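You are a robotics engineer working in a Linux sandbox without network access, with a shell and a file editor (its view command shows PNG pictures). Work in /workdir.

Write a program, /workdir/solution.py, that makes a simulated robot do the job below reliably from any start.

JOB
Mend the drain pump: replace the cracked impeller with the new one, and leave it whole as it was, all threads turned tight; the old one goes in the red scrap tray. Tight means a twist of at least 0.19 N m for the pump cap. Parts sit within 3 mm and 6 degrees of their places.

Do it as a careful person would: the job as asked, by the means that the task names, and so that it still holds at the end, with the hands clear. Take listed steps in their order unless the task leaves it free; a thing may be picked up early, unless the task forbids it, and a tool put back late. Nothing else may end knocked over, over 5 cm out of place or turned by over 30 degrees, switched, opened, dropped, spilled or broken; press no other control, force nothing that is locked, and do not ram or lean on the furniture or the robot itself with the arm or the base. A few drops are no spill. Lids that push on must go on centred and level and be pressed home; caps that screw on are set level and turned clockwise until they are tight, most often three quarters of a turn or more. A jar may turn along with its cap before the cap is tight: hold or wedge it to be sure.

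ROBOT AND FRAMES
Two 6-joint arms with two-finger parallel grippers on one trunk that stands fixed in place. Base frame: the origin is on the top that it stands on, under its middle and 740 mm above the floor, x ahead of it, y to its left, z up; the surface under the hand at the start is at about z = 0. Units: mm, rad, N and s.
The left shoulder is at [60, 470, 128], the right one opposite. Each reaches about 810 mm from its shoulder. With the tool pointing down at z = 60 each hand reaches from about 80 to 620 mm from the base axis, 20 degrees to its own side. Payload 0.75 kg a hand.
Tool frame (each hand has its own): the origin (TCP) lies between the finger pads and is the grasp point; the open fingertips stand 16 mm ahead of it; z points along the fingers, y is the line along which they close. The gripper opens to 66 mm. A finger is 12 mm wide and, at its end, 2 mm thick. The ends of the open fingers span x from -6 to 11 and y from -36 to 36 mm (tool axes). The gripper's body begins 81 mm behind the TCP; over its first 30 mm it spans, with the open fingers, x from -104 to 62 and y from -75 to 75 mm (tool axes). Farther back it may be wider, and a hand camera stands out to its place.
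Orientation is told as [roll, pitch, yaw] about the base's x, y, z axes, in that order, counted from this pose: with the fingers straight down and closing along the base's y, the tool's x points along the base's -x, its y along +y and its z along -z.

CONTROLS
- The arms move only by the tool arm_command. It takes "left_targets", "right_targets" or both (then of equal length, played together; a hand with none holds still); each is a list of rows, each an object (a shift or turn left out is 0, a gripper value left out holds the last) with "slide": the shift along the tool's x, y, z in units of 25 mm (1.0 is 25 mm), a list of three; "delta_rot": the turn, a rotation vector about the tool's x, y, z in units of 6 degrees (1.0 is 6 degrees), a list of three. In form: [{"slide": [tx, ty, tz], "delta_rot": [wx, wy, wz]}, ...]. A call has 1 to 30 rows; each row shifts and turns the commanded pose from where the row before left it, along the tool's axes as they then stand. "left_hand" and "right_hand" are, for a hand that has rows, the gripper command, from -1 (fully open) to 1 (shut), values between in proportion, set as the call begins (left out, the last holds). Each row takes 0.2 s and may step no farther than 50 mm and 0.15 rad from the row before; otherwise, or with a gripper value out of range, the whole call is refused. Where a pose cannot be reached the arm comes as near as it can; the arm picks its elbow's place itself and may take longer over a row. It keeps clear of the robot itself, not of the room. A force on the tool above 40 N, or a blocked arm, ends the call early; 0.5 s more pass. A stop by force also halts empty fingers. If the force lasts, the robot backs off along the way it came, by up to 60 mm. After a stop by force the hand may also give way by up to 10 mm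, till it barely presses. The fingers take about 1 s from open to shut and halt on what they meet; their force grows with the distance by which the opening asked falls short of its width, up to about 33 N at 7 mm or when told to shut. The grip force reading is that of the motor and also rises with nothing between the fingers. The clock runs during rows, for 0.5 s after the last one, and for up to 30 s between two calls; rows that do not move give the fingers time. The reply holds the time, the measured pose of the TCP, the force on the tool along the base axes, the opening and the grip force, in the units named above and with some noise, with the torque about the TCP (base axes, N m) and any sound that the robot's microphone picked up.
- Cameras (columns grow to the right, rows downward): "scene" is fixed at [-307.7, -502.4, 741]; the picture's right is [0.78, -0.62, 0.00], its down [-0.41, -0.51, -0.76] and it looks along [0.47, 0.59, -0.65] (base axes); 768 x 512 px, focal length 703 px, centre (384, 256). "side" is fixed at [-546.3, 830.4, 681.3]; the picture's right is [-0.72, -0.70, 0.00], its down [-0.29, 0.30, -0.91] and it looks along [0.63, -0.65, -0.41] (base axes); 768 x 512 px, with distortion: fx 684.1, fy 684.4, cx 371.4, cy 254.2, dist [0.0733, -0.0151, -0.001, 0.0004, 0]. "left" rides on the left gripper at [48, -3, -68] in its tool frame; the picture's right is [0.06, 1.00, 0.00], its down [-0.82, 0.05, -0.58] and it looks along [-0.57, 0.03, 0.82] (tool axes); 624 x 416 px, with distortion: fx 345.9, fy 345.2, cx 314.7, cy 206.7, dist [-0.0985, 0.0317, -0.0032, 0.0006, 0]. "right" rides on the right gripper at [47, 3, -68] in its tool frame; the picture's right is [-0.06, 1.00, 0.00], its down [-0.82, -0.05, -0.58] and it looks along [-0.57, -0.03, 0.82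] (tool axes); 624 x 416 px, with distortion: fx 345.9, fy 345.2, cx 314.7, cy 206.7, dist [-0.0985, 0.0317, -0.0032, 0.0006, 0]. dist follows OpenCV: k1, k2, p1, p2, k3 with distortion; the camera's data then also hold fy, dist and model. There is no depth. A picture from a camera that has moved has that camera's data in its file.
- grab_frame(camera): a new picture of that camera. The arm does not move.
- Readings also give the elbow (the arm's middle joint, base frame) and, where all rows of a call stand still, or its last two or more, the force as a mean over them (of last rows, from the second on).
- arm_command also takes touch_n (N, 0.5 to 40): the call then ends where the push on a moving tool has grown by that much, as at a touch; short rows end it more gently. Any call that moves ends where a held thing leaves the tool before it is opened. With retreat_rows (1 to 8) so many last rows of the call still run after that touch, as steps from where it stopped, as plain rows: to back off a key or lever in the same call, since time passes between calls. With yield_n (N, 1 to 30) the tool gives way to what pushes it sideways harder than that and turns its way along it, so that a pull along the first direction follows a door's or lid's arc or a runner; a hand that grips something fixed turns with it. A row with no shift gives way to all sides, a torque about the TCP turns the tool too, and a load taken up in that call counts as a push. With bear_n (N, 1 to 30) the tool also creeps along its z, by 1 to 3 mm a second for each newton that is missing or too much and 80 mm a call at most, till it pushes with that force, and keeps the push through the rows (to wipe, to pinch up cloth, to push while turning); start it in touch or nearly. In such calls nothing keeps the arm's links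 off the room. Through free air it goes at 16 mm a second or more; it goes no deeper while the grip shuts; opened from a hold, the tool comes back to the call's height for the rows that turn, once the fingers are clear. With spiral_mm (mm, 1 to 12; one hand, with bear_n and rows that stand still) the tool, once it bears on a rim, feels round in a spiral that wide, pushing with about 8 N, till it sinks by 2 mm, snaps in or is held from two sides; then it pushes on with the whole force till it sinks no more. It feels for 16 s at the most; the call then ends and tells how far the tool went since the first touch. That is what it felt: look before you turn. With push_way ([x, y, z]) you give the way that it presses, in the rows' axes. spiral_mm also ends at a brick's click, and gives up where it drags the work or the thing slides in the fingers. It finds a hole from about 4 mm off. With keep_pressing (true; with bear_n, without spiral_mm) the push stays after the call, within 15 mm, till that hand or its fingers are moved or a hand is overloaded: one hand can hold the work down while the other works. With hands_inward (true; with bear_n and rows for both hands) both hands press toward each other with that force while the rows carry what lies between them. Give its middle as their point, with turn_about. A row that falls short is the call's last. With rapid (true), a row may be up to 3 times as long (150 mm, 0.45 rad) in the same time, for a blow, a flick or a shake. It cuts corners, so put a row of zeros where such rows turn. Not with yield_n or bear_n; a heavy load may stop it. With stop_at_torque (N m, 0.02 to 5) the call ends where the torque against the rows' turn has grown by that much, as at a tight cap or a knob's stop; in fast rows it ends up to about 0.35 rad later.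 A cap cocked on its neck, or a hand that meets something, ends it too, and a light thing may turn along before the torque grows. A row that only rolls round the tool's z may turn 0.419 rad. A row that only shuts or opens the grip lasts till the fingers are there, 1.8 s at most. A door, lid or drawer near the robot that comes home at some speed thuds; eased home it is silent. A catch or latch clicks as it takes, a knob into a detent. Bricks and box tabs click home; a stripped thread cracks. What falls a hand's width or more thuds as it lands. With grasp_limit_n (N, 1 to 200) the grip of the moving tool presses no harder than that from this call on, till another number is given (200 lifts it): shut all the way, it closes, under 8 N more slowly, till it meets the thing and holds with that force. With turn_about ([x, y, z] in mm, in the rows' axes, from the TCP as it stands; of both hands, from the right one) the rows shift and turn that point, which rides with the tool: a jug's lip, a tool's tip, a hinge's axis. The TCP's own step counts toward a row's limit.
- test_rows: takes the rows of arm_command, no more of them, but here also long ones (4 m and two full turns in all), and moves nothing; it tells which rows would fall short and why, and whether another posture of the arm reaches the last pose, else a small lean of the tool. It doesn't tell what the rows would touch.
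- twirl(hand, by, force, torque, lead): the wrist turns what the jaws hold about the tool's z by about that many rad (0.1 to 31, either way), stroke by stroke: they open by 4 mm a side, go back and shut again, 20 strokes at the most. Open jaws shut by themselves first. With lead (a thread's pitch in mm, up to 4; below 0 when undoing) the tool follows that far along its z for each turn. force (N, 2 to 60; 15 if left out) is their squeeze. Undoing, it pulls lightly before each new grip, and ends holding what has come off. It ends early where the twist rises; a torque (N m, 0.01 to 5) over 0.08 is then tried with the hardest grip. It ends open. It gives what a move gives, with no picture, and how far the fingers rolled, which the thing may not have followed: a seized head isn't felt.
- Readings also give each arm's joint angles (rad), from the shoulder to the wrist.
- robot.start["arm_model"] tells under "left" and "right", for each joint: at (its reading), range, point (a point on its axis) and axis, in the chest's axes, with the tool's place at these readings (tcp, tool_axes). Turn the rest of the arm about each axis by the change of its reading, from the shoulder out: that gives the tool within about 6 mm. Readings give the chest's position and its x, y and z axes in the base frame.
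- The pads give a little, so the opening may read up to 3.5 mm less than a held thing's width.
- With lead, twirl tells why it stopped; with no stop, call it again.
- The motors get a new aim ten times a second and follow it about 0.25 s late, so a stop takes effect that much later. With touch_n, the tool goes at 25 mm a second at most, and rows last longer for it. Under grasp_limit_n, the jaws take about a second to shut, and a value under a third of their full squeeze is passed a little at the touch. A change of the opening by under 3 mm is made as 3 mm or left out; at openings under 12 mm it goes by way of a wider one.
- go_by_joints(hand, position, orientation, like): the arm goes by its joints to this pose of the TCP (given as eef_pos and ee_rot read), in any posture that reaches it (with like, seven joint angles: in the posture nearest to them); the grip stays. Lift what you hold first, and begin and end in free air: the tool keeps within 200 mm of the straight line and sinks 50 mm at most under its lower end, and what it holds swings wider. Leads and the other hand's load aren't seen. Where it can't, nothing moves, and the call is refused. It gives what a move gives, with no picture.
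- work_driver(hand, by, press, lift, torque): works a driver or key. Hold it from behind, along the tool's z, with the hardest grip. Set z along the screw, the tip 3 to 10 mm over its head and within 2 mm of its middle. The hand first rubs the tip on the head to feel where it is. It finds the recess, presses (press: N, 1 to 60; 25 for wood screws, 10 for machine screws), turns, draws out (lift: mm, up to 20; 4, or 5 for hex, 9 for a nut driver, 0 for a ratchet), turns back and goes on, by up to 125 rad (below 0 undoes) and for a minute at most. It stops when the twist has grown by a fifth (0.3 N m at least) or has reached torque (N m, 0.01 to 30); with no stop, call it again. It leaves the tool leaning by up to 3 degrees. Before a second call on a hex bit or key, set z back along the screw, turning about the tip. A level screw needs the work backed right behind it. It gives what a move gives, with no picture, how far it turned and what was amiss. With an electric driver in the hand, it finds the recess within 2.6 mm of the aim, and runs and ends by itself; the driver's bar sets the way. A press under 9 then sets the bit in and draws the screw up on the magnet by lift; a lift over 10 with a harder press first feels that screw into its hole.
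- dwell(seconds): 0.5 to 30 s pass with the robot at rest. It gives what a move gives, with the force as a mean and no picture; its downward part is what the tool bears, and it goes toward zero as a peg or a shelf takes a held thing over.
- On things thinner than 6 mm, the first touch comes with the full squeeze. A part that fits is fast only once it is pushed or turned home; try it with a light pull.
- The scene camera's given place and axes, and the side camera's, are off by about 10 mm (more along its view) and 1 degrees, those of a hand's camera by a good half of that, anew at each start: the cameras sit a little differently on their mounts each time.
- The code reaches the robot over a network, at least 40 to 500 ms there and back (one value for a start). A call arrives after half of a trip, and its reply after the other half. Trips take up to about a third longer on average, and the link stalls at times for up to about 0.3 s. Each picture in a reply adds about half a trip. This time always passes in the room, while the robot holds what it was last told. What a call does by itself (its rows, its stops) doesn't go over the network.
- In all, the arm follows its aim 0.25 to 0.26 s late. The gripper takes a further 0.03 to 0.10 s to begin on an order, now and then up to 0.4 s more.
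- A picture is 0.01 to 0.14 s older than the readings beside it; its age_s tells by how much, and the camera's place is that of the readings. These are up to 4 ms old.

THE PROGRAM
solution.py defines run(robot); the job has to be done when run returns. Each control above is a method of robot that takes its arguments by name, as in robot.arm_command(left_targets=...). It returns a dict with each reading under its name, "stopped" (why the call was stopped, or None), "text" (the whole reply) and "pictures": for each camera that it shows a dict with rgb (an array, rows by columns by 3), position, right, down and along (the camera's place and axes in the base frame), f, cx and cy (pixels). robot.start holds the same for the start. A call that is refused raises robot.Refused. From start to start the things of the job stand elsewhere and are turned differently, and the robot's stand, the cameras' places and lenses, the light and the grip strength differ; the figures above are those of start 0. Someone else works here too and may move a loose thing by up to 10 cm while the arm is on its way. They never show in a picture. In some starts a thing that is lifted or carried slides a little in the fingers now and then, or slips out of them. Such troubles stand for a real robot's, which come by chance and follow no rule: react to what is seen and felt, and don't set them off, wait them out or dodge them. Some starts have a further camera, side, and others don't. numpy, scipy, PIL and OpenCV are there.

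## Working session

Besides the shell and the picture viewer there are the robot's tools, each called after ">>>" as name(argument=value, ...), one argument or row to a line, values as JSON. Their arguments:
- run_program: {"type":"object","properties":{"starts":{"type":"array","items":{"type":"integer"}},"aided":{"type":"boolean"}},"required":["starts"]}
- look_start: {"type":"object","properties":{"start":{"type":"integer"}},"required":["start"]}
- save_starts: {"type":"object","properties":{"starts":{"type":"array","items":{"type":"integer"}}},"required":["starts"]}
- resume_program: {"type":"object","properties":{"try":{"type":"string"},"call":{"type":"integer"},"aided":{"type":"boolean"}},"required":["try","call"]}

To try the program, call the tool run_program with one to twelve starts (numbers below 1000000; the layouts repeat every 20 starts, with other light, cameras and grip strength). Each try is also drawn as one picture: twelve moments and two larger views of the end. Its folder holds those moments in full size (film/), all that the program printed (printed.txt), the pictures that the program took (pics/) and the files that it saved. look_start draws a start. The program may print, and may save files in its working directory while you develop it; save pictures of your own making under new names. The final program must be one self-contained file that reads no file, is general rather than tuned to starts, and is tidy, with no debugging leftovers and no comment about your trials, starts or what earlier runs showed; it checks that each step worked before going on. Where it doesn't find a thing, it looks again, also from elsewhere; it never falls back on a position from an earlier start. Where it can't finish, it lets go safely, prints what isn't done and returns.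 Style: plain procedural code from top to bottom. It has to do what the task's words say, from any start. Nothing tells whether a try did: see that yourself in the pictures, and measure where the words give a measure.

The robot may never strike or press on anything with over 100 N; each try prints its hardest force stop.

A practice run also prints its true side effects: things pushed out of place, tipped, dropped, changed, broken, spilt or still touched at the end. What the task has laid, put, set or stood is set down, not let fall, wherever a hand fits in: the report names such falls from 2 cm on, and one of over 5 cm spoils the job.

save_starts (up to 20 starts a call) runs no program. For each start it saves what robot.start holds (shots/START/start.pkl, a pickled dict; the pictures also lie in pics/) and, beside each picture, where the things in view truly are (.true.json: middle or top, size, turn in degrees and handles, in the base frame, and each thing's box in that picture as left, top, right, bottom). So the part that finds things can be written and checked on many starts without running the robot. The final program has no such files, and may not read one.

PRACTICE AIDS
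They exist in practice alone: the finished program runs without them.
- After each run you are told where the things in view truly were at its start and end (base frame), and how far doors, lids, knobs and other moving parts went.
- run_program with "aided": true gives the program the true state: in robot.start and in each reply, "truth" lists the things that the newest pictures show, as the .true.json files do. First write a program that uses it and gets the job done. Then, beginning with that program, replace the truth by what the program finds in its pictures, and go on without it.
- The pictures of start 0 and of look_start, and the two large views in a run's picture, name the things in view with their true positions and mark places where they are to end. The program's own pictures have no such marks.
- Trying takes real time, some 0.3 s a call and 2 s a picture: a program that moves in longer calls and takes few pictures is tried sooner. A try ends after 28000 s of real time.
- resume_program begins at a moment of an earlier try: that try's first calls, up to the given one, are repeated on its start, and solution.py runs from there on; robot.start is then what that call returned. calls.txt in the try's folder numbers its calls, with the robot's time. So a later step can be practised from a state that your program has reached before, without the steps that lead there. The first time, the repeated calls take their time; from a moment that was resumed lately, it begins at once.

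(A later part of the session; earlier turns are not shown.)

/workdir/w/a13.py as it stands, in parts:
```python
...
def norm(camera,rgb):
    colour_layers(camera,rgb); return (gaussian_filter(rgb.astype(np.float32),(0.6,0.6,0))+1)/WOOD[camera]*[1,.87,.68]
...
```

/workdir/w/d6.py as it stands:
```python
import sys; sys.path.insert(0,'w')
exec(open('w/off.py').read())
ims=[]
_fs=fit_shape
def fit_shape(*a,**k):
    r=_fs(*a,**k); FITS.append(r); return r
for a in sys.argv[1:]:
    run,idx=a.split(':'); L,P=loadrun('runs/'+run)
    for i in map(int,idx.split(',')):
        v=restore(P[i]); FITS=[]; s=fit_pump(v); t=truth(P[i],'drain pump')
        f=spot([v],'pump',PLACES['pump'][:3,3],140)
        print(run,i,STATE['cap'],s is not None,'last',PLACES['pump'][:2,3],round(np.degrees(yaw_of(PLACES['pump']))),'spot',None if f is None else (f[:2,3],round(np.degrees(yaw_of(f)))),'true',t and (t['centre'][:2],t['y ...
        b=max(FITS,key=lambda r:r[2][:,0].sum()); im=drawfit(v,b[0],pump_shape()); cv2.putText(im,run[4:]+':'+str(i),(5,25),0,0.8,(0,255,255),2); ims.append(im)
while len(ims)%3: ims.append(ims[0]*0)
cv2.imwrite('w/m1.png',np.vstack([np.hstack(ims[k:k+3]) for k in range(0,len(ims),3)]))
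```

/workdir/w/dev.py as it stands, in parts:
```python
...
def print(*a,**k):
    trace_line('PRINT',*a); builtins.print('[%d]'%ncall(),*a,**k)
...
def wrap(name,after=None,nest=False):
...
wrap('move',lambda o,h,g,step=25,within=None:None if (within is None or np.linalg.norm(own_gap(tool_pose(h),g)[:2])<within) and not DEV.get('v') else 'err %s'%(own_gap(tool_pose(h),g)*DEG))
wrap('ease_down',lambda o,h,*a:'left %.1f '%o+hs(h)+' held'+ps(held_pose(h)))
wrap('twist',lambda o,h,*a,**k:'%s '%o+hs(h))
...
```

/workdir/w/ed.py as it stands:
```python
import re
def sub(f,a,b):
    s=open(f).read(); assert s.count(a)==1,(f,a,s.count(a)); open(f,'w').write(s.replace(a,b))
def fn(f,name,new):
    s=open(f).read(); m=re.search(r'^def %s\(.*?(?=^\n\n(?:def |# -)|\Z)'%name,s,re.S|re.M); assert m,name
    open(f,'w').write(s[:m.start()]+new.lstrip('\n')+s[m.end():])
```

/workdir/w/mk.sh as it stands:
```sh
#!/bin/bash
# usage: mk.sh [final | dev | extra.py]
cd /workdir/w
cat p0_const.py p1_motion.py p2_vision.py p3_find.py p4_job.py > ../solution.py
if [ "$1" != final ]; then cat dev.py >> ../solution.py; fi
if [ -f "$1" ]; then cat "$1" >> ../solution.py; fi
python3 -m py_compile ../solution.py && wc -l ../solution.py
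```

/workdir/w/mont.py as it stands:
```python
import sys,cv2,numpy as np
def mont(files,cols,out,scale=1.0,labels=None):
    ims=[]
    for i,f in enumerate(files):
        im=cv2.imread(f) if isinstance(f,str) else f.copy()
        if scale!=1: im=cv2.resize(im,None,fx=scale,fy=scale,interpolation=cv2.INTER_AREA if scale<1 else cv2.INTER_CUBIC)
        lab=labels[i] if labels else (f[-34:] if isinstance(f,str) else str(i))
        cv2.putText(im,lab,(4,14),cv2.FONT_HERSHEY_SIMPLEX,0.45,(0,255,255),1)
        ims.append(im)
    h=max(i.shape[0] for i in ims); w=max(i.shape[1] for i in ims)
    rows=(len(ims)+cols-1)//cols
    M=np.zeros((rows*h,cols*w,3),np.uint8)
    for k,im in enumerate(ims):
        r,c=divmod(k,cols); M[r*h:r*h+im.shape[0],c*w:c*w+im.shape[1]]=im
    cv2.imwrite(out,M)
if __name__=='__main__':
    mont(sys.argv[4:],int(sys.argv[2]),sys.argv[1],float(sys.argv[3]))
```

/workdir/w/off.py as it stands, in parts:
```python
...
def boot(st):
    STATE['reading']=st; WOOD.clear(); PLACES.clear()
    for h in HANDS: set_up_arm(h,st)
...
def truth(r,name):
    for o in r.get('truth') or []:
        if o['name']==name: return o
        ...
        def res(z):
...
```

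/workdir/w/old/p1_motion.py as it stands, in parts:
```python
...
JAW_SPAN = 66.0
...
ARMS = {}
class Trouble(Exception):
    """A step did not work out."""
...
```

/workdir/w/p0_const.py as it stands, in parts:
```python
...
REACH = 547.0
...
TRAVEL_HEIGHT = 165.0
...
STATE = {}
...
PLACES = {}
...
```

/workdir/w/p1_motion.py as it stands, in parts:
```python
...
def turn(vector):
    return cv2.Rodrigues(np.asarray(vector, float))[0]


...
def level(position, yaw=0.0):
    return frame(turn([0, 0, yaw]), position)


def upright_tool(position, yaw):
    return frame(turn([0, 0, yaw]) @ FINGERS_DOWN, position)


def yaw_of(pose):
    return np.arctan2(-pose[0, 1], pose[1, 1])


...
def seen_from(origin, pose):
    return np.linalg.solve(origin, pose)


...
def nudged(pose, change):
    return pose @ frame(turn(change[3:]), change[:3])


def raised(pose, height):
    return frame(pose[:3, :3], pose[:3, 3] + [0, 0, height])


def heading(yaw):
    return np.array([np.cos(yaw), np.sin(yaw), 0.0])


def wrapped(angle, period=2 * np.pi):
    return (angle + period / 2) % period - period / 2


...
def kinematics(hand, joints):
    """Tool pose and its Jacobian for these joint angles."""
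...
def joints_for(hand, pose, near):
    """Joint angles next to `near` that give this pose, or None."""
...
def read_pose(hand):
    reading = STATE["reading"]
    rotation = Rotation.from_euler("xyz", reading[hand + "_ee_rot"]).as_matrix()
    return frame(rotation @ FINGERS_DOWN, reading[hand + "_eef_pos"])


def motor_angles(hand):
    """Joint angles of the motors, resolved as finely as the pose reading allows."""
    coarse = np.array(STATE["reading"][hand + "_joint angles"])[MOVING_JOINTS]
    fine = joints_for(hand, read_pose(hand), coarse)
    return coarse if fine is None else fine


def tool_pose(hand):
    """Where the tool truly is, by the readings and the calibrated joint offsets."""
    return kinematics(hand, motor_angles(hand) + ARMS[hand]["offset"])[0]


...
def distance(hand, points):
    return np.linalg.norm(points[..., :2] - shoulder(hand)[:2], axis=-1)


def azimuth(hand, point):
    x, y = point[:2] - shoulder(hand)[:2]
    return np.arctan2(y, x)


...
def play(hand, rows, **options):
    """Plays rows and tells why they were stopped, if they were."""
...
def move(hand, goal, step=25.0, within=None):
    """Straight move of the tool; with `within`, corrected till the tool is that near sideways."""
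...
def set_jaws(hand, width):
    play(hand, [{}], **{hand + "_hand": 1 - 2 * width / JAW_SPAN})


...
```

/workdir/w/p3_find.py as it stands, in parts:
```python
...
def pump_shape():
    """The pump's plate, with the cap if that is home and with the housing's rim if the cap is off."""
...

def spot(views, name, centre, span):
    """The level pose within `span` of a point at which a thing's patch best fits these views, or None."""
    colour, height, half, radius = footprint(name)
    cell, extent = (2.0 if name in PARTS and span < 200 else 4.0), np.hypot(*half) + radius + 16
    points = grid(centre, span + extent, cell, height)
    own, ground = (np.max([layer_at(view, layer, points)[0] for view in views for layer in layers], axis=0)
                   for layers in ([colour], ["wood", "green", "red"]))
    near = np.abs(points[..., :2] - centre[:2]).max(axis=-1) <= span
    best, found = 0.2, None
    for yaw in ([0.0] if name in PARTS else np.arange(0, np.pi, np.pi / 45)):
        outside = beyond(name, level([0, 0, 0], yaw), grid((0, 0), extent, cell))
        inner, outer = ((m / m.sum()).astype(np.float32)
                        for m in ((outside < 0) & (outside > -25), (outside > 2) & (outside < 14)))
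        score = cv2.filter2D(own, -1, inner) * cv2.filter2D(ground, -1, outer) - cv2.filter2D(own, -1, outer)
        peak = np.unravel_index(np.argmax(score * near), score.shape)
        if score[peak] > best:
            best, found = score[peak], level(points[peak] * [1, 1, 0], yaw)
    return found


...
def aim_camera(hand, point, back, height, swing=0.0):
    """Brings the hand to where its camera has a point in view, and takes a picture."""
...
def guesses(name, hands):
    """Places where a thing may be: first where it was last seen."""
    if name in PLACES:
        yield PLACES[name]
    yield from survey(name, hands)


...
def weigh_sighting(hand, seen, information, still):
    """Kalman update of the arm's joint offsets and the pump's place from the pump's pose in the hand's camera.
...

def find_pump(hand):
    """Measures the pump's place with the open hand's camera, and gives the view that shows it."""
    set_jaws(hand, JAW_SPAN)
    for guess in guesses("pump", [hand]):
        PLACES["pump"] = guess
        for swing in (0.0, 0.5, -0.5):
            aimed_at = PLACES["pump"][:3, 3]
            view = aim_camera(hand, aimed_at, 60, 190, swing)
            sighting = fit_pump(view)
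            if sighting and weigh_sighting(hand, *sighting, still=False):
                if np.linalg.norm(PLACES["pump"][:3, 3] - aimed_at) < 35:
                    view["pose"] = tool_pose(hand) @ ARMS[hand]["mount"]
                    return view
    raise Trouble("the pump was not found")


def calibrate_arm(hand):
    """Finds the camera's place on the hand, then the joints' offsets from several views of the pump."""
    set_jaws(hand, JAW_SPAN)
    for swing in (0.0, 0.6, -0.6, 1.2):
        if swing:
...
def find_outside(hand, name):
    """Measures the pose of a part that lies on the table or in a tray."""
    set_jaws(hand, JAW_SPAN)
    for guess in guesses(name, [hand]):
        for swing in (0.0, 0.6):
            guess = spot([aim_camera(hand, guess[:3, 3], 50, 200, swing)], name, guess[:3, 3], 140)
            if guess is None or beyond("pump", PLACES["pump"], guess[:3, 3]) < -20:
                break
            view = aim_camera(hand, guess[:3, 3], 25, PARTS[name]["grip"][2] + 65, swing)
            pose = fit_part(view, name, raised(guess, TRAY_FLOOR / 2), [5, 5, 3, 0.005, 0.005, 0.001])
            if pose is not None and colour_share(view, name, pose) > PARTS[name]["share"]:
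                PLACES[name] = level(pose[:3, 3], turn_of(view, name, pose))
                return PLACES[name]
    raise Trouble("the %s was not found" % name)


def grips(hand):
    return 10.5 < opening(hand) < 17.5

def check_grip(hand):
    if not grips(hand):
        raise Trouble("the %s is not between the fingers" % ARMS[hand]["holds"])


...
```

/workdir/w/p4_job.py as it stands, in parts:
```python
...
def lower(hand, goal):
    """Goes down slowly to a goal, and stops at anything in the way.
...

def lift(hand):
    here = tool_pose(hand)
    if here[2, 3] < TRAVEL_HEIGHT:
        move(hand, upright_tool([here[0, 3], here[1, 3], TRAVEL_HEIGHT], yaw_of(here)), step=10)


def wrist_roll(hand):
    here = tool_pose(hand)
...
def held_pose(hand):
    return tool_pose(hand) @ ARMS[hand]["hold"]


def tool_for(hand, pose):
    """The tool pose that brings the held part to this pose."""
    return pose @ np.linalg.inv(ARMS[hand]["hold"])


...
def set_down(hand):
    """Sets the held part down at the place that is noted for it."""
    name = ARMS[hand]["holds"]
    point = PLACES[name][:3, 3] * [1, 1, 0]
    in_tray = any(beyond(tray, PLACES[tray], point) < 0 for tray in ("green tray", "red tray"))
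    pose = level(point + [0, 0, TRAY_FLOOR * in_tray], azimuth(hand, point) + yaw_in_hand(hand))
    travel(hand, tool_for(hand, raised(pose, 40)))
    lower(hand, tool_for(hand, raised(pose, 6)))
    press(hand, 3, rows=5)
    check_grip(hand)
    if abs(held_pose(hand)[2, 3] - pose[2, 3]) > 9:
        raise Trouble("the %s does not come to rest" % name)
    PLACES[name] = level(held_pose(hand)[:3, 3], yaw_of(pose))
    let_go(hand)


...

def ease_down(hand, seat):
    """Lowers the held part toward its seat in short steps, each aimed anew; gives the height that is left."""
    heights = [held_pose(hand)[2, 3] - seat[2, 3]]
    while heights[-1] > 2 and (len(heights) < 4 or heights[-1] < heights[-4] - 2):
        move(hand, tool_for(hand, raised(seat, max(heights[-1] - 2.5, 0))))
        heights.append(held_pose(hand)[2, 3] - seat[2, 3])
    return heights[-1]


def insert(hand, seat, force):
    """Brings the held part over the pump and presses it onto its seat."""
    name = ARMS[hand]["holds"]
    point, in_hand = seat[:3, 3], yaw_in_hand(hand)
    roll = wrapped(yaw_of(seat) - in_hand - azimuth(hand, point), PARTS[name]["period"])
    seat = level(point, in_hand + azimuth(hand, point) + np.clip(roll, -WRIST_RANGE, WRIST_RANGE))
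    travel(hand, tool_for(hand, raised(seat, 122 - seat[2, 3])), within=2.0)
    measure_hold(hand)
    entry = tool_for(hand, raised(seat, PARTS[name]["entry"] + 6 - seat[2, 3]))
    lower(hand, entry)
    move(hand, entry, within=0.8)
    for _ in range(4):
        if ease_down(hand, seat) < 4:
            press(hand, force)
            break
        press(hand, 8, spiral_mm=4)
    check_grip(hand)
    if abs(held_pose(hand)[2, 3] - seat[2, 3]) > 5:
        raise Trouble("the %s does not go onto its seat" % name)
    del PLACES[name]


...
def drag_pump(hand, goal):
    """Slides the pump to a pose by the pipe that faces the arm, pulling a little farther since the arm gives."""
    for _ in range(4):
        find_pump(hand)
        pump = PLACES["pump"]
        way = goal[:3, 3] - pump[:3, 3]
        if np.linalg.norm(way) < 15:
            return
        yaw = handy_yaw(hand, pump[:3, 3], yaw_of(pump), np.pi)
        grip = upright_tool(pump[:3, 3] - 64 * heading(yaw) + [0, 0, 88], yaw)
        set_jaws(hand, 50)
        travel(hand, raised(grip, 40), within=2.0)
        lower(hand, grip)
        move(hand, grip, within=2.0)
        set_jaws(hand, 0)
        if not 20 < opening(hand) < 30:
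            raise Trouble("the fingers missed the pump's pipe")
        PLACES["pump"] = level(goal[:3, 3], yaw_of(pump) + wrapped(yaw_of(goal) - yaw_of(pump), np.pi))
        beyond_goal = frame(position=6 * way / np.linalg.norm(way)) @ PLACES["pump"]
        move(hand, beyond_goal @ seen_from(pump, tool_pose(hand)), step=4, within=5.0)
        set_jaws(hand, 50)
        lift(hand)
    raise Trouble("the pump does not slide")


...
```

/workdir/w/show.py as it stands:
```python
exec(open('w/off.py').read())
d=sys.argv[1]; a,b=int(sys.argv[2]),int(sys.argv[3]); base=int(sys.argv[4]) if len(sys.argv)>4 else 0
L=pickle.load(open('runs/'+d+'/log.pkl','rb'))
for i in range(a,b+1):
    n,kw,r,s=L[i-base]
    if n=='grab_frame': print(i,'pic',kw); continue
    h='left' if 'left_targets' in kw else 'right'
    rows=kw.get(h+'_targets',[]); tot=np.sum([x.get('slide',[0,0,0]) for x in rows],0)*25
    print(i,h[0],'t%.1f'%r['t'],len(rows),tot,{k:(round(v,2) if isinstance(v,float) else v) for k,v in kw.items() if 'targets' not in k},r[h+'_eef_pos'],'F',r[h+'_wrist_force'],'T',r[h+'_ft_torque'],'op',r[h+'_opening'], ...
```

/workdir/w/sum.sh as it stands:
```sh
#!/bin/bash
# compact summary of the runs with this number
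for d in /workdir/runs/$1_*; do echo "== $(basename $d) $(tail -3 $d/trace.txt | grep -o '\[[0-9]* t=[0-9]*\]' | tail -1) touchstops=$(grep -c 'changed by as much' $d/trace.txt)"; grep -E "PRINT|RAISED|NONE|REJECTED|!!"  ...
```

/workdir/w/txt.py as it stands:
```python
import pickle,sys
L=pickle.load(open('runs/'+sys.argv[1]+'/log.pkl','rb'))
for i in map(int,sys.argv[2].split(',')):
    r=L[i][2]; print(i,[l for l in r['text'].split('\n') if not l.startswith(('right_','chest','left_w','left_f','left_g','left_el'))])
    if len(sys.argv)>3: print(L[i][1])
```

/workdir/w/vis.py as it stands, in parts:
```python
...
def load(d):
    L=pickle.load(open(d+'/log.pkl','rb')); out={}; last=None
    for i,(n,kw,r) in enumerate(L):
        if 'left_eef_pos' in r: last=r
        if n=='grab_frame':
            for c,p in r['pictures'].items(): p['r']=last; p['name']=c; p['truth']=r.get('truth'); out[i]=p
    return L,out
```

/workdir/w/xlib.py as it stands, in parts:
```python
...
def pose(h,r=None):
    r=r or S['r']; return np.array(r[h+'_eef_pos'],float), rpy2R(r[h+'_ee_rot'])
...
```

```bash
cd /workdir; cat > w/d7.py <<'E'
import sys; sys.path.insert(0,'w')
exec(open('w/off.py').read())
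def tau(h):
    r=STATE['reading']; J=kinematics(h,motor_angles(h))[1]
    return J.T@np.r_[np.array(r[h+'_wrist_force'])/1000,r[h+'_ft_torque']]
for run in sys.argv[1:]:
    L=pickle.load(open('runs/'+run+'/log.pkl','rb')); boot(L[0][2]); prev=L[0][2]; X={'left':[],'right':[]}; Tl={'left':[],'right':[]}
    for n,kw,r,s in L[1:]:
        if n!='arm_command': continue
        h='left' if 'left_targets' in kw else 'right'; rows=kw[h+'_targets']
        if set(kw)=={h+'_targets'} and not r['stopped']:
            STATE['reading']=prev; q0=motor_angles(h); t0=tau(h); P=read_pose(h)
            for x in rows: P=nudged(P,np.r_[np.array(x.get('slide',[0,0,0]))*25,np.array(x.get('delta_rot',[0,0,0]))*np.radians(6)])
            STATE['reading']=r; q1=motor_angles(h); t1=tau(h); qc=joints_for(h,P,q1)
            if len(rows)<=3 and qc is not None: X[h].append((qc-q1,t1-t0))
            if len(rows)>5: Tl[h].append((np.sign(q1-q0)*(abs(q1-q0)>0.05),t1))
        prev=r
    for h in ('left',):
        d=np.array([x[0] for x in X[h]]); t=np.array([x[1] for x in X[h]]); k=(d*t).sum(0)/(d*d).sum(0); c=[np.corrcoef(d[:,j],t[:,j])[0,1] for j in range(6)]
        S=np.array([x[0] for x in Tl[h]]); T=np.array([x[1] for x in Tl[h]])
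        f=np.array([np.median((T[:,j]*S[:,j])[S[:,j]!=0]) if (S[:,j]!=0).any() else 0 for j in range(6)])
        bias=np.array([(np.median(T[S[:,j]>0,j])+np.median(T[S[:,j]<0,j]))/2 if (S[:,j]>0).any() and (S[:,j]<0).any() else 0 for j in range(6)])
        print(run,h,len(d),'k',k.round(0),'corr',np.round(c,2),'f',f,'bias',bias,'f/k mrad',(1000*f/k).round(1))
E
python3 w/d7.py 020_start12 020_start17 020_start6 020_start8 020_start9 020_start10
```

```text
020_start12 left 128 k [  -8.   54. -148.   -5.   44.   -3.] corr [-0.06  0.43 -0.45 -0.09  0.11 -0.38] f [-0.08  0.61 -3.35  0.    2.41 -0.02] bias [-0.01  0.77  0.47  0.    0.13  0.  ] f/k mrad [ 9.6 11.1 22.6 -0.  54.9  7.5]
020_start17 left 115 k [ -43.   24. -188.  -21.   34.   -3.] corr [-0.28  0.26 -0.62 -0.34  0.11 -0.4 ] f [-0.05  0.38 -3.05  0.    1.95 -0.01] bias [-0.04  0.57  0.25  0.    0.06  0.  ] f/k mrad [ 1.2 16.1 16.2 -0.  57.3  2.2]
020_start6 left 91 k [ -24.  -41. -202.   -2.  -55.   -2.] corr [-0.27 -0.47 -0.76 -0.05 -0.19 -0.33] f [-0.07  0.11 -2.06  0.02 -0.36 -0.01] bias [-0.04  0.34  0.04 -0.07 -0.15  0.01] f/k mrad [  2.9  -2.6  10.2 -12.    6.6   7.7]
020_start8 left 109 k [  -9.   30. -175.   -5.   44.   -1.] corr [-0.08  0.22 -0.57 -0.1   0.15 -0.2 ] f [-0.04  0.29 -2.62  0.    1.77 -0.01] bias [-0.04  0.62  0.29  0.   -0.08  0.01] f/k mrad [ 4.2  9.6 15.  -0.  39.9  4.7]
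020_start9 left 87 k [ -33.   12. -217.   -3.  127.   -2.] corr [-0.26  0.12 -0.75 -0.08  0.43 -0.25] f [-0.1   0.39 -2.87 -0.18  1.64 -0.02] bias [-0.03  0.47  0.29  0.   -0.53  0.01] f/k mrad [ 3.1 31.5 13.2 52.7 12.9 11.7]
020_start10 left 123 k [ -25.  -12. -202.   -2.   36.   -2.] corr [-0.29 -0.11 -0.7  -0.04  0.14 -0.28] f [-0.09  0.25 -2.4   0.    0.45 -0.01] bias [-0.03  0.36  0.1   0.   -0.73 -0.  ] f/k mrad [  3.6 -21.9  11.9  -0.   12.6   4.6]
```

```bash
cd /workdir; cat > w/d8.py <<'E'
import sys; sys.path.insert(0,'w')
exec(open('w/off.py').read())
def wr(h):
    r=STATE['reading']; R=turn([0,0,azimuth(h,read_pose(h)[:3,3])]).T
    return np.r_[R@r[h+'_wrist_force'],R@r[h+'_ft_torque']]
for run in sys.argv[1:]:
    L=pickle.load(open('runs/'+run+'/log.pkl','rb')); boot(L[0][2]); prev=L[0][2]; X=[]; h='left'; pump=np.array(truth(L[0][2],'drain pump')['centre'])
    for n,kw,r,s in L[1:]:
        if n!='arm_command': continue
        if set(kw)=={h+'_targets'} and not r['stopped']:
            rows=kw[h+'_targets']
            STATE['reading']=prev; q0=motor_angles(h); t0=wr(h); P=read_pose(h)
            for x in rows: P=nudged(P,np.r_[np.array(x.get('slide',[0,0,0]))*25,np.array(x.get('delta_rot',[0,0,0]))*np.radians(6)])
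            STATE['reading']=r; q1=motor_angles(h); t1=wr(h); qc=joints_for(h,P,q1)
            if len(rows)<=3 and qc is not None and np.linalg.norm(read_pose(h)[:2,3]-pump[:2])<30: X.append(np.r_[qc-q1,t1-t0])
        prev=r
    X=np.array(X); d,t=X[:,:6]*1000,X[:,6:]
    A=np.linalg.lstsq(t,d,rcond=None)[0]; res=d-t@A
    print(run,len(X),'reach',round(distance(h,pump)),'sd before',d.std(0),'after',res.std(0)); print(A.T[[0,1,2,4]])
E
python3 w/d8.py 020_start12 020_start8 020_start6
```

```text
020_start12 108 reach 545 sd before [ 2.59 15.52 12.69  3.03  8.    5.39] after [ 2.42  7.49 11.56  2.91  7.68  4.75]
[[ -0.07   0.18   0.39  -0.44  -4.26  -9.78]
 [ -1.47   1.18   3.35  14.99   0.3   14.08]
 [  0.21  -1.71   0.18  -4.66   2.34 -22.67]
 [  0.03   1.32   0.39  -1.88 -13.41  19.26]]
020_start8 89 reach 527 sd before [ 2.84 10.21  9.27  2.81  6.95  4.83] after [2.65 6.1  8.04 2.53 6.72 4.65]
[[  0.01   0.09   0.03  -8.36  -2.83   8.41]
 [ -1.38  -0.36   2.45 -15.6    8.8   26.41]
 [  0.06  -0.14   1.33   9.9   -5.41   8.6 ]
 [  0.14   0.46  -0.19  -4.87  -8.52  -4.94]]
020_start6 68 reach 396 sd before [3.15 9.38 6.7  3.41 4.58 6.37] after [2.79 3.59 3.74 2.93 3.67 5.66]
[[ -0.11   0.72   0.2   -8.7   -1.89 -26.98]
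 [ -1.43   0.98   1.95   0.37  -1.06   2.78]
 [  0.49   0.62   1.6   -4.81  -7.13 -17.78]
 [  0.21  -0.15  -0.41   4.46 -10.23  27.5 ]]
```

```bash
cd /workdir; grep -h -B1 "spiral" runs/01[789]_*/printed.txt runs/020_*/trace.txt | cut -c1-190; echo; grep -h "ease_down" runs/01[89]_*/printed.txt runs/020_*/trace.txt | sed -E 's/.*left ([-0-9.]+) .*/\1/' | tr '\n' ' '; echo; grep -h "move\['left'\]{'within': 0.8}" runs/01[89]_*/printed.txt runs/020_*/trace.txt | cut -c1-120 | head; awk '/\[(36[0-9]|37[0-9]) /' runs/020_start10/trace.txt | cut -c1-170 | tail -9; python3 w/show.py 020_start10 366 369 | cut -c1-150;  python3 w/txt.py 020_start10 367,368 | cut -c1-700
```

```text
      [352] !! ['the left tool went since the first touch: [0.8, 1.4, -0.5]']
    [352 t=492] press['left', 8.0]{'spiral_mm': 4} tool(289.2 12.4 140.1 | -96.4 tilt 2.7) F=[5.6, -11.3, 14.5] T=[0.37, 0.41, 0.02] op=12.9 held(289.6 9.6 105.6 | 83.7 tilt 2.8)
--
      [296] !! ['the left tool went since the first touch: [-0.7, 0.2, -0.9]']
    [296 t=456] press['left', 8.0]{'spiral_mm': 4} tool(352.5 11.6 92.2 | -93.1 tilt 2.7) F=[1.2, 6.0, 6.3] T=[-0.23, -0.06, -0.02] op=13.4 held(353.6 12.8 60.0 | -92.9 tilt 2.6)

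1.8 1.1 1.7 1.8 1.3 1.9 1.6 1.0 0.4 1.4 1.3 6.0 0.1 1.9 0.9 1.0 2.0 1.9 1.4 1.3 1.0 0.5 1.2 9.4 0.0 1.9 0.7 1.6 1.1 0.6 2.5 1.8 0.9 1.9 1.3 2.0 0.6 0.5 1.6 
    [265 t=378] move['left']{'within': 0.8} err [-0.76  0.79 -1.05 -0.25 -0.09 -0.34]
    [289 t=431] move['left']{'within': 0.8} err [ 2.24 -0.65  2.08  0.49  0.11 -0.31]
    [367 t=552] move['left']{'step': 10} RAISED Trouble('the left arm was stopped: stopped in row 14 (left hand): the held thing left the tool; the commanded pose is now 
  [367 t=552] pick_up['left', 'cap'] RAISED Trouble('the left arm was stopped: stopped in row 14 (left hand): the held thing left the tool; the commanded pose is now the 
[367 t=552] screw_cap_on[] RAISED Trouble('the left arm was stopped: stopped in row 14 (left hand): the held thing left the tool; the commanded pose is now the measured o
[370 t=556] > screw_cap_on[]
  [370 t=556] find_in_pump['left', 'cap'] Nonetrue(223 342 4 | 127 tilt 0)
  [370 t=556] find_cap['left'] unscrewed 895.0
  [373 t=560] find_pump['left'] (244.1 38.1 0.0 | 57.7 tilt 0.0) true(245 38 0 | -122 tilt 0) off=[-0.01  0.09 -0.06 -0.59  0.55  1.11]
  [378 t=566] find_outside['left', 'cap'] (221.4 342.0 4.9 | 128.8 tilt 0.0)true(223 342 4 | 127 tilt 0)
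  [378 t=566] > pick_up['left', 'cap']
366 l t548.7 1 [0 0 0] {'left_hand': 1.0} [253.6, 319.2, 40.2] F [1.9, -1.3, 2.0] T [0.04, -0.08, -0.05] op 12.9 28.0 
367 l t552.5 14 [  -4.13   -0.91 -131.92] {} [251.4, 323.2, 164.9] F [0.3, 1.0, 0.5] T [-0.04, 0.1, 0.02] op 0.0 22.3 stopped in row 14 (left hand): t
368 l t553.8 1 [0 0 0] {'left_hand': -0.09} [251.4, 323.1, 164.9] F [-0.5, 1.0, -0.3] T [-0.05, -0.18, -0.01] op 36.0 0.1 
369 l t554.9 2 [-0.67  0.22  1.58] {} [250.5, 322.8, 162.4] F [-3.5, 1.8, -2.0] T [-0.03, -0.13, -0.04] op 36.0 0.1 
367 ['t: 552.5', 'left_eef_pos: [251.4, 323.2, 164.9]', 'left_ee_rot: [-0.007, -0.017, -0.675]', 'left_opening: 0.0', 'left_joint angles: [0.648, -0.377, 0.0, 2.164, 0.007, 1.339, -0.03]', "left joints allow a turn about the tool's z of: [2.967, -2.967]", 'stopped in row 14 (left hand): the held thing left the tool; the commanded pose is now the measured one']
368 ['t: 553.8', 'left_eef_pos: [251.4, 323.1, 164.9]', 'left_ee_rot: [-0.007, -0.017, -0.675]', 'left_mean force: [-1.34, 0.96, -0.42]', 'left_opening: 36.0', 'left_joint angles: [0.648, -0.377, 0.0, 2.164, 0.009, 1.339, -0.03]', "left joints allow a turn about the tool's z of: [2.967, -2.967]"]
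```

```bash
cd /workdir/w; python3 - <<'E'
from ed import *
fn('p1_motion.py','travel','''
def overhead(hand, pose):
    """The upright pose above this one at which the tool clears the pump, drawn in if it is out of reach."""
    point = pose[:3, 3] * [1, 1, 0]
    spare = REACH - distance(hand, point)
    point += min(spare + 5, 0) * heading(azimuth(hand, point))
    return upright_tool(point + [0, 0, TRAVEL_HEIGHT + 2 * np.clip(spare, 0, 10)], yaw_of(pose))


def lift(hand):
    """Draws the tool up till it clears the pump."""
    goal = overhead(hand, tool_pose(hand))
    for _ in range(4):
        if tool_pose(hand)[2, 3] < goal[2, 3] - (3 if goal[2, 3] < TRAVEL_HEIGHT + 10 else 10):
            move(hand, goal, step=10)


def travel(hand, goal, within=None):
    """Moves to a goal by way of a height that clears the pump."""
    if np.linalg.norm(goal[:2, 3] - tool_pose(hand)[:2, 3]) > 40:
        lift(hand)
        if goal[2, 3] < overhead(hand, goal)[2, 3] - 8:
            move(hand, overhead(hand, goal), step=30)
    move(hand, goal, step=30, within=within)
''')
sub('p1_motion.py','''        if tool_pose(hand)[2, 3] < goal[2, 3] - (3 if goal[2, 3] < TRAVEL_HEIGHT + 10 else 10):''','''        if tool_pose(hand)[2, 3] < (goal[2, 3] + TRAVEL_HEIGHT) / 2 - 2:''')
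fn('p1_motion.py','press','''
def press(hand, force):
    """Lets the tool creep down till it bears on something with this force."""
    stopped = play(hand, [{}] * 8, bear_n=force)
    if stopped:
        raise Trouble("the %s arm was stopped: %s" % (hand, stopped))
''')
sub('p4_job.py','''def lift(hand):
    here = tool_pose(hand)
    if here[2, 3] < TRAVEL_HEIGHT:
        move(hand, upright_tool([here[0, 3], here[1, 3], TRAVEL_HEIGHT], yaw_of(here)), step=10)


''','')
sub('p4_job.py','''    for _ in range(4):
        if ease_down(hand, seat) < 4:
            press(hand, force)
            break
        press(hand, 8, spiral_mm=4)
    check_grip(hand)
''','''    ease_down(hand, seat)
    press(hand, force)
    check_grip(hand)
''')
fn('p4_job.py','ease_down','''
def ease_down(hand, seat):
    """Lowers the held part toward its seat in short steps, each aimed anew, as long as it sinks."""
    heights = [held_pose(hand)[2, 3] - seat[2, 3]]
    while heights[-1] > 2 and (len(heights) < 5 or heights[-1] < heights[-5] - 2):
        move(hand, tool_for(hand, raised(seat, max(heights[-1] - 2.5, 0))))
        heights.append(held_pose(hand)[2, 3] - seat[2, 3])
''')
sub('dev.py',"wrap('ease_down',lambda o,h,*a:'left %.1f '%o+","wrap('ease_down',lambda o,h,s:'left %.1f '%(held_pose(h)[2,3]-s[2,3])+")
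sub('p4_job.py','''    lower(hand, tool_for(hand, raised(pose, 6)))
    press(hand, 3, rows=5)
    check_grip(hand)
    if abs(held_pose(hand)[2, 3] - pose[2, 3]) > 9:
''','''    lower(hand, tool_for(hand, raised(pose, 13)))
    press(hand, 3)
    check_grip(hand)
    if held_pose(hand)[2, 3] - pose[2, 3] > 16:
''')
sub('p3_find.py','def spot(views, name, centre, span):','def spot(views, name, centre, span, least=0.2):')
sub('p3_find.py','best, found = 0.2, None','best, found = least, None')
fn('p3_find.py','fit_pump','''
def pump_at(pose, turn=0.0):
    """The plate looks the same after half a turn: of its two poses here, the one nearer to the last."""
    last = yaw_of(PLACES["pump"])
    return level(pose[:3, 3], last + wrapped(yaw_of(pose) + turn - last, np.pi))


def fit_pump(view):
    """The pump's pose in the camera's frame and its information matrix, or None."""
    starts = [PLACES["pump"]]
    found = spot([view], "pump", starts[0][:3, 3], 140, least=0.03)
    if found is not None:
        starts += [pump_at(found), pump_at(found, np.pi / 2)]
    best, result = 0.65, None
    for start in starts:
        seen, information, counts = fit_shape(view, seen_from(view["pose"], start), pump_shape(),
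                                              [12, 12, 8, 0.05, 0.05, 0.1], (24, 16, 8, 4, 2.5, 2))
        shares = counts[:2, 0] / np.maximum(counts[:2, 1], 40)
        share = min(shares[0], shares[-1] + 0.2)
        if share > best:
            best, result = share, (seen, information)
        if best > 0.85:
            break
    return result
''')
sub('p3_find.py','def pump_at(pose, turn=0.0):','def pump_at(pose, twist=0.0):')
sub('p3_find.py','yaw_of(pose) + turn - last','yaw_of(pose) + twist - last')
fn('p3_find.py','find_pump','''
def find_pump(hand):
    """Measures the pump's place with the open hand's camera, and gives the view that shows it."""
    set_jaws(hand, JAW_SPAN)
    for guess in guesses("pump", [hand]):
        PLACES["pump"] = pump_at(guess)
        for swing in (0.0, 0.0, 0.5, -0.5):
            aimed_at = PLACES["pump"][:3, 3]
            view = aim_camera(hand, aimed_at, 60, 190, swing)
            sighting = fit_pump(view)
            if not (sighting and weigh_sighting(hand, *sighting, still=False)):
                found = spot([aim_camera(hand, aimed_at, 130, 240, swing)], "pump", aimed_at, 140, least=0.1)
                if found is None:
                    break
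                PLACES["pump"] = pump_at(found)
            elif np.linalg.norm(PLACES["pump"][:3, 3] - aimed_at) < 20:
                view["pose"] = tool_pose(hand) @ ARMS[hand]["mount"]
                return view
    raise Trouble("the pump was not found")
''')
sub('p3_find.py','''                return PLACES[name]
    raise Trouble("the %s was not found" % name)


def grips''','''                return PLACES[name]
    PLACES.pop(name, None)
    raise Trouble("the %s was not found" % name)


def grips''')
sub('p4_job.py','level(goal[:3, 3], yaw_of(pump) + wrapped(yaw_of(goal) - yaw_of(pump), np.pi))','pump_at(goal)')
E
cd ..; sed -i "s/f=spot(\[v\],'pump',PLACES\['pump'\]\[:3,3\],140)/f=spot([v],'pump',PLACES['pump'][:3,3],140,0.03)/" w/d6.py; python3 w/d6.py 020_start6:10,15,22 020_start8:121,170,172 020_start17:127,129 020_start12:13
```

```text
020_start6 10 home True last [224. 108.] 68 spot (array([212., 108.]), 68) true ([196.0, 98.0], -111.0) [[[32, 45], [7, 60]], [[55, 55], [50, 53]]]
020_start6 15 home True last [194.14  93.53] 69 spot (array([194.14,  93.53]), 68) true ([196.0, 98.0], -111.0) [[[60, 60], [36, 60]], [[60, 60], [36, 60]], [[0, 83], [40, 60]]]
020_start6 22 home True last [194.39  93.33] 69 spot (array([194.39,  93.33]), 68) true ([196.0, 98.0], -111.0) [[[58, 58], [35, 60]], [[58, 58], [35, 60]], [[0, 83], [41, 60]]]
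020_start8 121 loose True last [297.39  -2.64] 65 spot (array([285.39,   1.36]), 56) true ([270.0, -5.0], -124.0) [[[10, 50]], [[51, 51]]]
020_start8 170 off True last [283.12   0.02] 57 spot (array([251.12,  -3.98]), 60) true ([270.0, -5.0], -124.0) [[[6, 75], [7, 60]], [[69, 69], [52, 54]]]
020_start8 172 off True last [283.12   0.02] 57 spot (array([255.12,  -3.98]), 56) true ([270.0, -5.0], -124.0) [[[0, 57], [4, 60]], [[48, 50], [55, 55]]]
020_start17 127 loose False last [310.09 -15.92] 80 spot (array([ 418.09, -155.92]), 124) true ([273.0, 17.0], -118.0) [[[1, 52]], [[12, 91]], [[8, 78]]]
020_start17 129 loose False last [310.09 -15.92] 80 spot (array([290.09,   4.08]), 60) true ([273.0, 17.0], -118.0) [[[3, 56]], [[23, 51]], [[1, 49]]]
020_start12 13 home True last [354.49  13.85] 86 spot (array([350.49,  17.85]), 84) true ([359.0, 14.0], -95.0) [[[59, 59], [36, 60]], [[59, 59], [36, 60]], [[0, 82], [43, 60]]]
```

```bash
cd /workdir/w; ./mk.sh dev
```

```text
1350 ../solution.py
```

>>> run_program(
  starts=[11,13,14,16,18,19,37,35],
  aided=true,
)

```text
start 11: the program ran to its end; ended at 678 s after 444 calls; force stops 0; side effects: none; picture: runs/021_start11/film.png
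truly, at the start (base frame, mm): drain pump middle [247.0, 6.0, 54.0], turned -147.0 degrees; new impeller middle [229.0, 235.0, 17.0], turned -102.0 degrees; pump cap middle [247.0, 6.0, 115.0], turned -147.0 degrees; pump scrap top [306.0, -264.0, 4.0], turned -76.0 degrees; green spares tray middle [280.0, 270.0, 6.0], turned -102.0 degrees; red scrap tray middle [306.0, -264.0, 6.0], turned -76.0 degrees; pump leaflet middle [555.0, -104.0, 133.0], turned -89.0 degrees
truly, at the end (base frame, mm): drain pump middle [248.0, 6.0, 54.0], turned -147.0 degrees; new impeller middle [248.0, 6.0, 73.0], turned -145.0 degrees; pump cap middle [248.0, 6.0, 115.0], turned -152.0 degrees; cracked impeller middle [307.0, -267.0, 17.0], turned -141.0 degrees; pump scrap top [306.0, -264.0, 4.0], turned -76.0 degrees; green spares tray middle [280.0, 270.0, 6.0], turned -102.0 degrees; red scrap tray middle [306.0, -264.0, 6.0], turned -76.0 degrees; blue tape gun middle [111.0, 694.0, 29.0], turned 10.0 degrees
[232] put impeller in: the fingers missed the new impeller
[444] The pump is mended.

start 13: the program ran to its end; ended at 825 s after 429 calls; force stops 0; side effects: none; picture: runs/021_start13/film.png
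truly, at the start (base frame, mm): drain pump middle [302.0, 57.0, 54.0], turned -101.0 degrees; new impeller middle [299.0, 258.0, 17.0], turned -77.0 degrees; pump cap middle [302.0, 57.0, 115.0], turned -101.0 degrees; pump scrap top [340.0, -225.0, 4.0], turned -74.0 degrees; green spares tray middle [330.0, 312.0, 6.0], turned -77.0 degrees; red scrap tray middle [340.0, -225.0, 6.0], turned -74.0 degrees; pump leaflet middle [631.0, 113.0, 133.0], turned -89.0 degrees
truly, at the end (base frame, mm): drain pump middle [302.0, 57.0, 54.0], turned -101.0 degrees; new impeller middle [302.0, 57.0, 73.0], turned -100.0 degrees; pump cap middle [302.0, 57.0, 115.0], turned -102.0 degrees; cracked impeller middle [339.0, -223.0, 17.0], turned -137.0 degrees; pump scrap top [340.0, -225.0, 4.0], turned -74.0 degrees; green spares tray middle [330.0, 312.0, 6.0], turned -77.0 degrees; red scrap tray middle [340.0, -225.0, 6.0], turned -74.0 degrees; blue tape gun middle [161.0, 744.0, 29.0], turned 10.0 degrees
[429] The pump is mended.

start 14: the program ran to its end; ended at 702 s after 452 calls; force stops 0; side effects: none; picture: runs/021_start14/film.png
truly, at the start (base frame, mm): drain pump middle [211.0, 38.0, 54.0], turned -55.0 degrees; new impeller middle [192.0, 230.0, 17.0], turned -90.0 degrees; pump cap middle [211.0, 38.0, 115.0], turned -55.0 degrees; pump scrap top [300.0, -208.0, 4.0], turned -90.0 degrees; pump leaflet middle [516.0, 5.0, 133.0], turned -86.0 degrees; red scrap tray middle [300.0, -208.0, 6.0], turned -90.0 degrees; green spares tray middle [234.0, 275.0, 6.0], turned -90.0 degrees
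truly, at the end (base frame, mm): drain pump middle [211.0, 38.0, 54.0], turned -55.0 degrees; new impeller middle [211.0, 39.0, 73.0], turned -54.0 degrees; pump cap middle [211.0, 38.0, 115.0], turned -54.0 degrees; cracked impeller middle [301.0, -207.0, 17.0], turned -45.0 degrees; pump scrap top [300.0, -208.0, 4.0], turned -90.0 degrees; green spares tray middle [234.0, 275.0, 6.0], turned -90.0 degrees; red scrap tray middle [300.0, -208.0, 6.0], turned -90.0 degrees; blue tape gun middle [61.0, 744.0, 29.0], turned 10.0 degrees
[320] screw cap on: the cap does not sit right in the fingers
[452] The pump is mended.

start 16: the program ran to its end; ended at 962 s after 658 calls; force stops 0; side effects: none; picture: runs/021_start16/film.png
truly, at the start (base frame, mm): drain pump middle [251.0, 26.0, 54.0], turned -109.0 degrees; new impeller middle [178.0, 279.0, 17.0], turned -105.0 degrees; pump cap middle [251.0, 26.0, 115.0], turned -109.0 degrees; pump scrap top [294.0, -230.0, 4.0], turned -92.0 degrees; pump leaflet middle [488.0, 115.0, 133.0], turned -88.0 degrees; red scrap tray middle [294.0, -230.0, 6.0], turned -92.0 degrees; green spares tray middle [231.0, 311.0, 6.0], turned -105.0 degrees
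truly, at the end (base frame, mm): drain pump middle [251.0, 26.0, 54.0], turned -109.0 degrees; new impeller middle [251.0, 26.0, 73.0], turned -109.0 degrees; pump cap middle [251.0, 26.0, 115.0], turned -111.0 degrees; cracked impeller middle [295.0, -225.0, 17.0], turned -135.0 degrees; pump scrap top [294.0, -230.0, 4.0], turned -92.0 degrees; green spares tray middle [231.0, 311.0, 6.0], turned -105.0 degrees; red scrap tray middle [294.0, -230.0, 6.0], turned -92.0 degrees; pump leaflet middle [488.0, 115.0, 133.0], turned -88.0 degrees; blue tape gun middle [61.0, 744.0, 29.0], turned 10.0 degrees
[407] put impeller in: the new impeller does not sit in its place
[658] The pump is mended.

start 18: the program ran to its end; ended at 685 s after 436 calls; force stops 0; side effects: none; picture: runs/021_start18/film.png
truly, at the start (base frame, mm): drain pump middle [206.0, -10.0, 54.0], turned -47.0 degrees; new impeller middle [215.0, 183.0, 17.0], turned -75.0 degrees; pump cap middle [206.0, -10.0, 115.0], turned -47.0 degrees; pump scrap top [265.0, -279.0, 4.0], turned -85.0 degrees; red scrap tray middle [265.0, -279.0, 6.0], turned -85.0 degrees; pump leaflet middle [520.0, -17.0, 133.0], turned -92.0 degrees; green spares tray middle [244.0, 238.0, 6.0], turned -75.0 degrees
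truly, at the end (base frame, mm): drain pump middle [206.0, -10.0, 54.0], turned -47.0 degrees; new impeller middle [207.0, -11.0, 73.0], turned -47.0 degrees; pump cap middle [206.0, -10.0, 115.0], turned -68.0 degrees; cracked impeller middle [265.0, -275.0, 17.0], turned -47.0 degrees; pump scrap top [265.0, -279.0, 4.0], turned -85.0 degrees; red scrap tray middle [265.0, -279.0, 6.0], turned -85.0 degrees; green spares tray middle [244.0, 238.0, 6.0], turned -75.0 degrees; blue tape gun middle [61.0, 694.0, 29.0], turned 10.0 degrees
[436] The pump is mended.

start 19: the program ran to its end; ended at 867 s after 510 calls; force stops 0; side effects: none; picture: runs/021_start19/film.png
truly, at the start (base frame, mm): drain pump middle [190.0, 3.0, 54.0], turned -127.0 degrees; new impeller middle [266.0, 218.0, 17.0], turned -82.0 degrees; pump cap middle [190.0, 3.0, 115.0], turned -127.0 degrees; pump scrap top [328.0, -263.0, 4.0], turned -90.0 degrees; green spares tray middle [302.0, 268.0, 6.0], turned -82.0 degrees; red scrap tray middle [328.0, -263.0, 6.0], turned -90.0 degrees; pump leaflet middle [549.0, -69.0, 133.0], turned -95.0 degrees
truly, at the end (base frame, mm): drain pump middle [190.0, 3.0, 54.0], turned -127.0 degrees; new impeller middle [190.0, 3.0, 73.0], turned -37.0 degrees; pump cap middle [190.0, 3.0, 115.0], turned -127.0 degrees; cracked impeller middle [327.0, -263.0, 17.0], turned -150.0 degrees; pump scrap top [328.0, -263.0, 4.0], turned -90.0 degrees; green spares tray middle [302.0, 268.0, 6.0], turned -82.0 degrees; red scrap tray middle [328.0, -263.0, 6.0], turned -90.0 degrees; blue tape gun middle [111.0, 694.0, 29.0], turned 10.0 degrees
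[236] put impeller in: the fingers missed the new impeller
[510] The pump is mended.

start 37: the program ran to its end; ended at 651 s after 444 calls; force stops 0; side effects: none; picture: runs/021_start37/film.png
truly, at the start (base frame, mm): drain pump middle [315.0, -18.0, 54.0], turned -99.0 degrees; new impeller middle [256.0, 175.0, 17.0], turned -86.0 degrees; pump cap middle [315.0, -18.0, 115.0], turned -99.0 degrees; pump scrap top [362.0, -294.0, 4.0], turned -81.0 degrees; pump leaflet middle [526.0, 54.0, 133.0], turned -88.0 degrees; green spares tray middle [295.0, 223.0, 6.0], turned -86.0 degrees; red scrap tray middle [362.0, -294.0, 6.0], turned -81.0 degrees
truly, at the end (base frame, mm): drain pump middle [315.0, -18.0, 54.0], turned -100.0 degrees; new impeller middle [314.0, -18.0, 73.0], turned -100.0 degrees; pump cap middle [315.0, -18.0, 115.0], turned -100.0 degrees; cracked impeller middle [361.0, -297.0, 17.0], turned -150.0 degrees; pump scrap top [362.0, -294.0, 4.0], turned -81.0 degrees; red scrap tray middle [362.0, -294.0, 6.0], turned -81.0 degrees; green spares tray middle [295.0, 223.0, 6.0], turned -86.0 degrees; blue tape gun middle [111.0, 694.0, 29.0], turned 10.0 degrees
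[444] The pump is mended.

start 35: the program ran to its end; ended at 981 s after 583 calls; force stops 0; side effects: none; picture: runs/021_start35/film.png
truly, at the start (base frame, mm): drain pump middle [391.0, -13.0, 54.0], turned -100.0 degrees; new impeller middle [266.0, 242.0, 17.0], turned -102.0 degrees; pump cap middle [391.0, -13.0, 115.0], turned -100.0 degrees; pump scrap top [323.0, -287.0, 4.0], turned -98.0 degrees; red scrap tray middle [323.0, -287.0, 6.0], turned -98.0 degrees; green spares tray middle [316.0, 277.0, 6.0], turned -102.0 degrees; pump leaflet middle [600.0, -71.0, 133.0], turned -90.0 degrees
truly, at the end (base frame, mm): drain pump middle [402.0, -9.0, 54.0], turned -99.0 degrees; new impeller middle [402.0, -10.0, 73.0], turned 172.0 degrees; pump cap middle [402.0, -9.0, 115.0], turned -99.0 degrees; cracked impeller middle [327.0, -291.0, 17.0], turned -145.0 degrees; pump scrap top [323.0, -287.0, 4.0], turned -98.0 degrees; red scrap tray middle [323.0, -287.0, 6.0], turned -98.0 degrees; green spares tray middle [316.0, 278.0, 6.0], turned -102.0 degrees; blue tape gun middle [111.0, 694.0, 29.0], turned 10.0 degrees
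[43] take cap off: the left arm was stopped: stopped in row 18 (left hand): the held thing left the tool; the commanded pose is now the measured one
[446] screw cap on: the left arm was stopped: stopped in row 9 (left hand): the held thing left the tool; the commanded pose is now the measured one
[583] The pump is mended.
```

```bash
cd /workdir; w/sum.sh 021 7
```

```text
== 021_start11 [442 t=672] touchstops=0
  [195 t=303] fit_part['cracked impeller'] NONE
    [232 t=362] take_hold['left', 'new impeller'] RAISED Trouble('the fingers missed the new impeller')
  [232 t=362] pick_up['left', 'new impeller'] RAISED Trouble('the fingers missed the new impeller')
[232 t=362] put_impeller_in[] RAISED Trouble('the fingers missed the new impeller')
PRINT put impeller in: the fingers missed the new impeller
== 021_start13 [427 t=819] touchstops=0
== 021_start14 [450 t=696] touchstops=0
    [320 t=480] fit_part['cap'] NONE
    [320 t=480] measure_hold['left'] RAISED Trouble('the cap does not sit right in the fingers')
  [320 t=480] insert['left', 6.0] RAISED Trouble('the cap does not sit right in the fingers')
[320 t=480] screw_cap_on[] RAISED Trouble('the cap does not sit right in the fingers')
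PRINT screw cap on: the cap does not sit right in the fingers
== 021_start16 [656 t=957] touchstops=0
  [198 t=309] fit_part['cracked impeller'] NONE
[407 t=598] put_impeller_in[] RAISED Trouble('the new impeller does not sit in its place')
PRINT put impeller in: the new impeller does not sit in its place
== 021_start18 [434 t=678] touchstops=0
  [193 t=314] fit_part['cracked impeller'] NONE
== 021_start19 [508 t=861] touchstops=0
    [236 t=413] take_hold['left', 'new impeller'] RAISED Trouble('the fingers missed the new impeller')
  [236 t=413] pick_up['left', 'new impeller'] RAISED Trouble('the fingers missed the new impeller')
[236 t=413] put_impeller_in[] RAISED Trouble('the fingers missed the new impeller')
PRINT put impeller in: the fingers missed the new impeller
== 021_start35 [581 t=975] touchstops=8
      [43] !! ['stopped in row 18 (left hand): the held thing left the tool; the commanded pose is now the']
    [43 t=72] move['left']{'step': 4, 'within': 5.0} RAISED Trouble('the left arm was stopped: stopped in row 18 (left hand): the held thing left the tool; the commanded 
  [43 t=72] drag_pump['left'] RAISED Trouble('the left arm was stopped: stopped in row 18 (left hand): the held thing left the tool; the commanded pose is now the measure
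[43 t=72] take_cap_off[] RAISED Trouble('the left arm was stopped: stopped in row 18 (left hand): the held thing left the tool; the commanded pose is now the measured one
PRINT take cap off: the left arm was stopped: stopped in row 18 (left hand): the held thing left the tool; the commanded pose is now the measured one
      [446] !! ['stopped in row 9 (left hand): the held thing left the tool; the commanded pose is now the ']
    [446 t=734] move['left']{'step': 10} RAISED Trouble('the left arm was stopped: stopped in row 9 (left hand): the held thing left the tool; the commanded pose is now t
== 021_start37 [442 t=646] touchstops=15
  [203 t=304] fit_part['cracked impeller'] NONE
```

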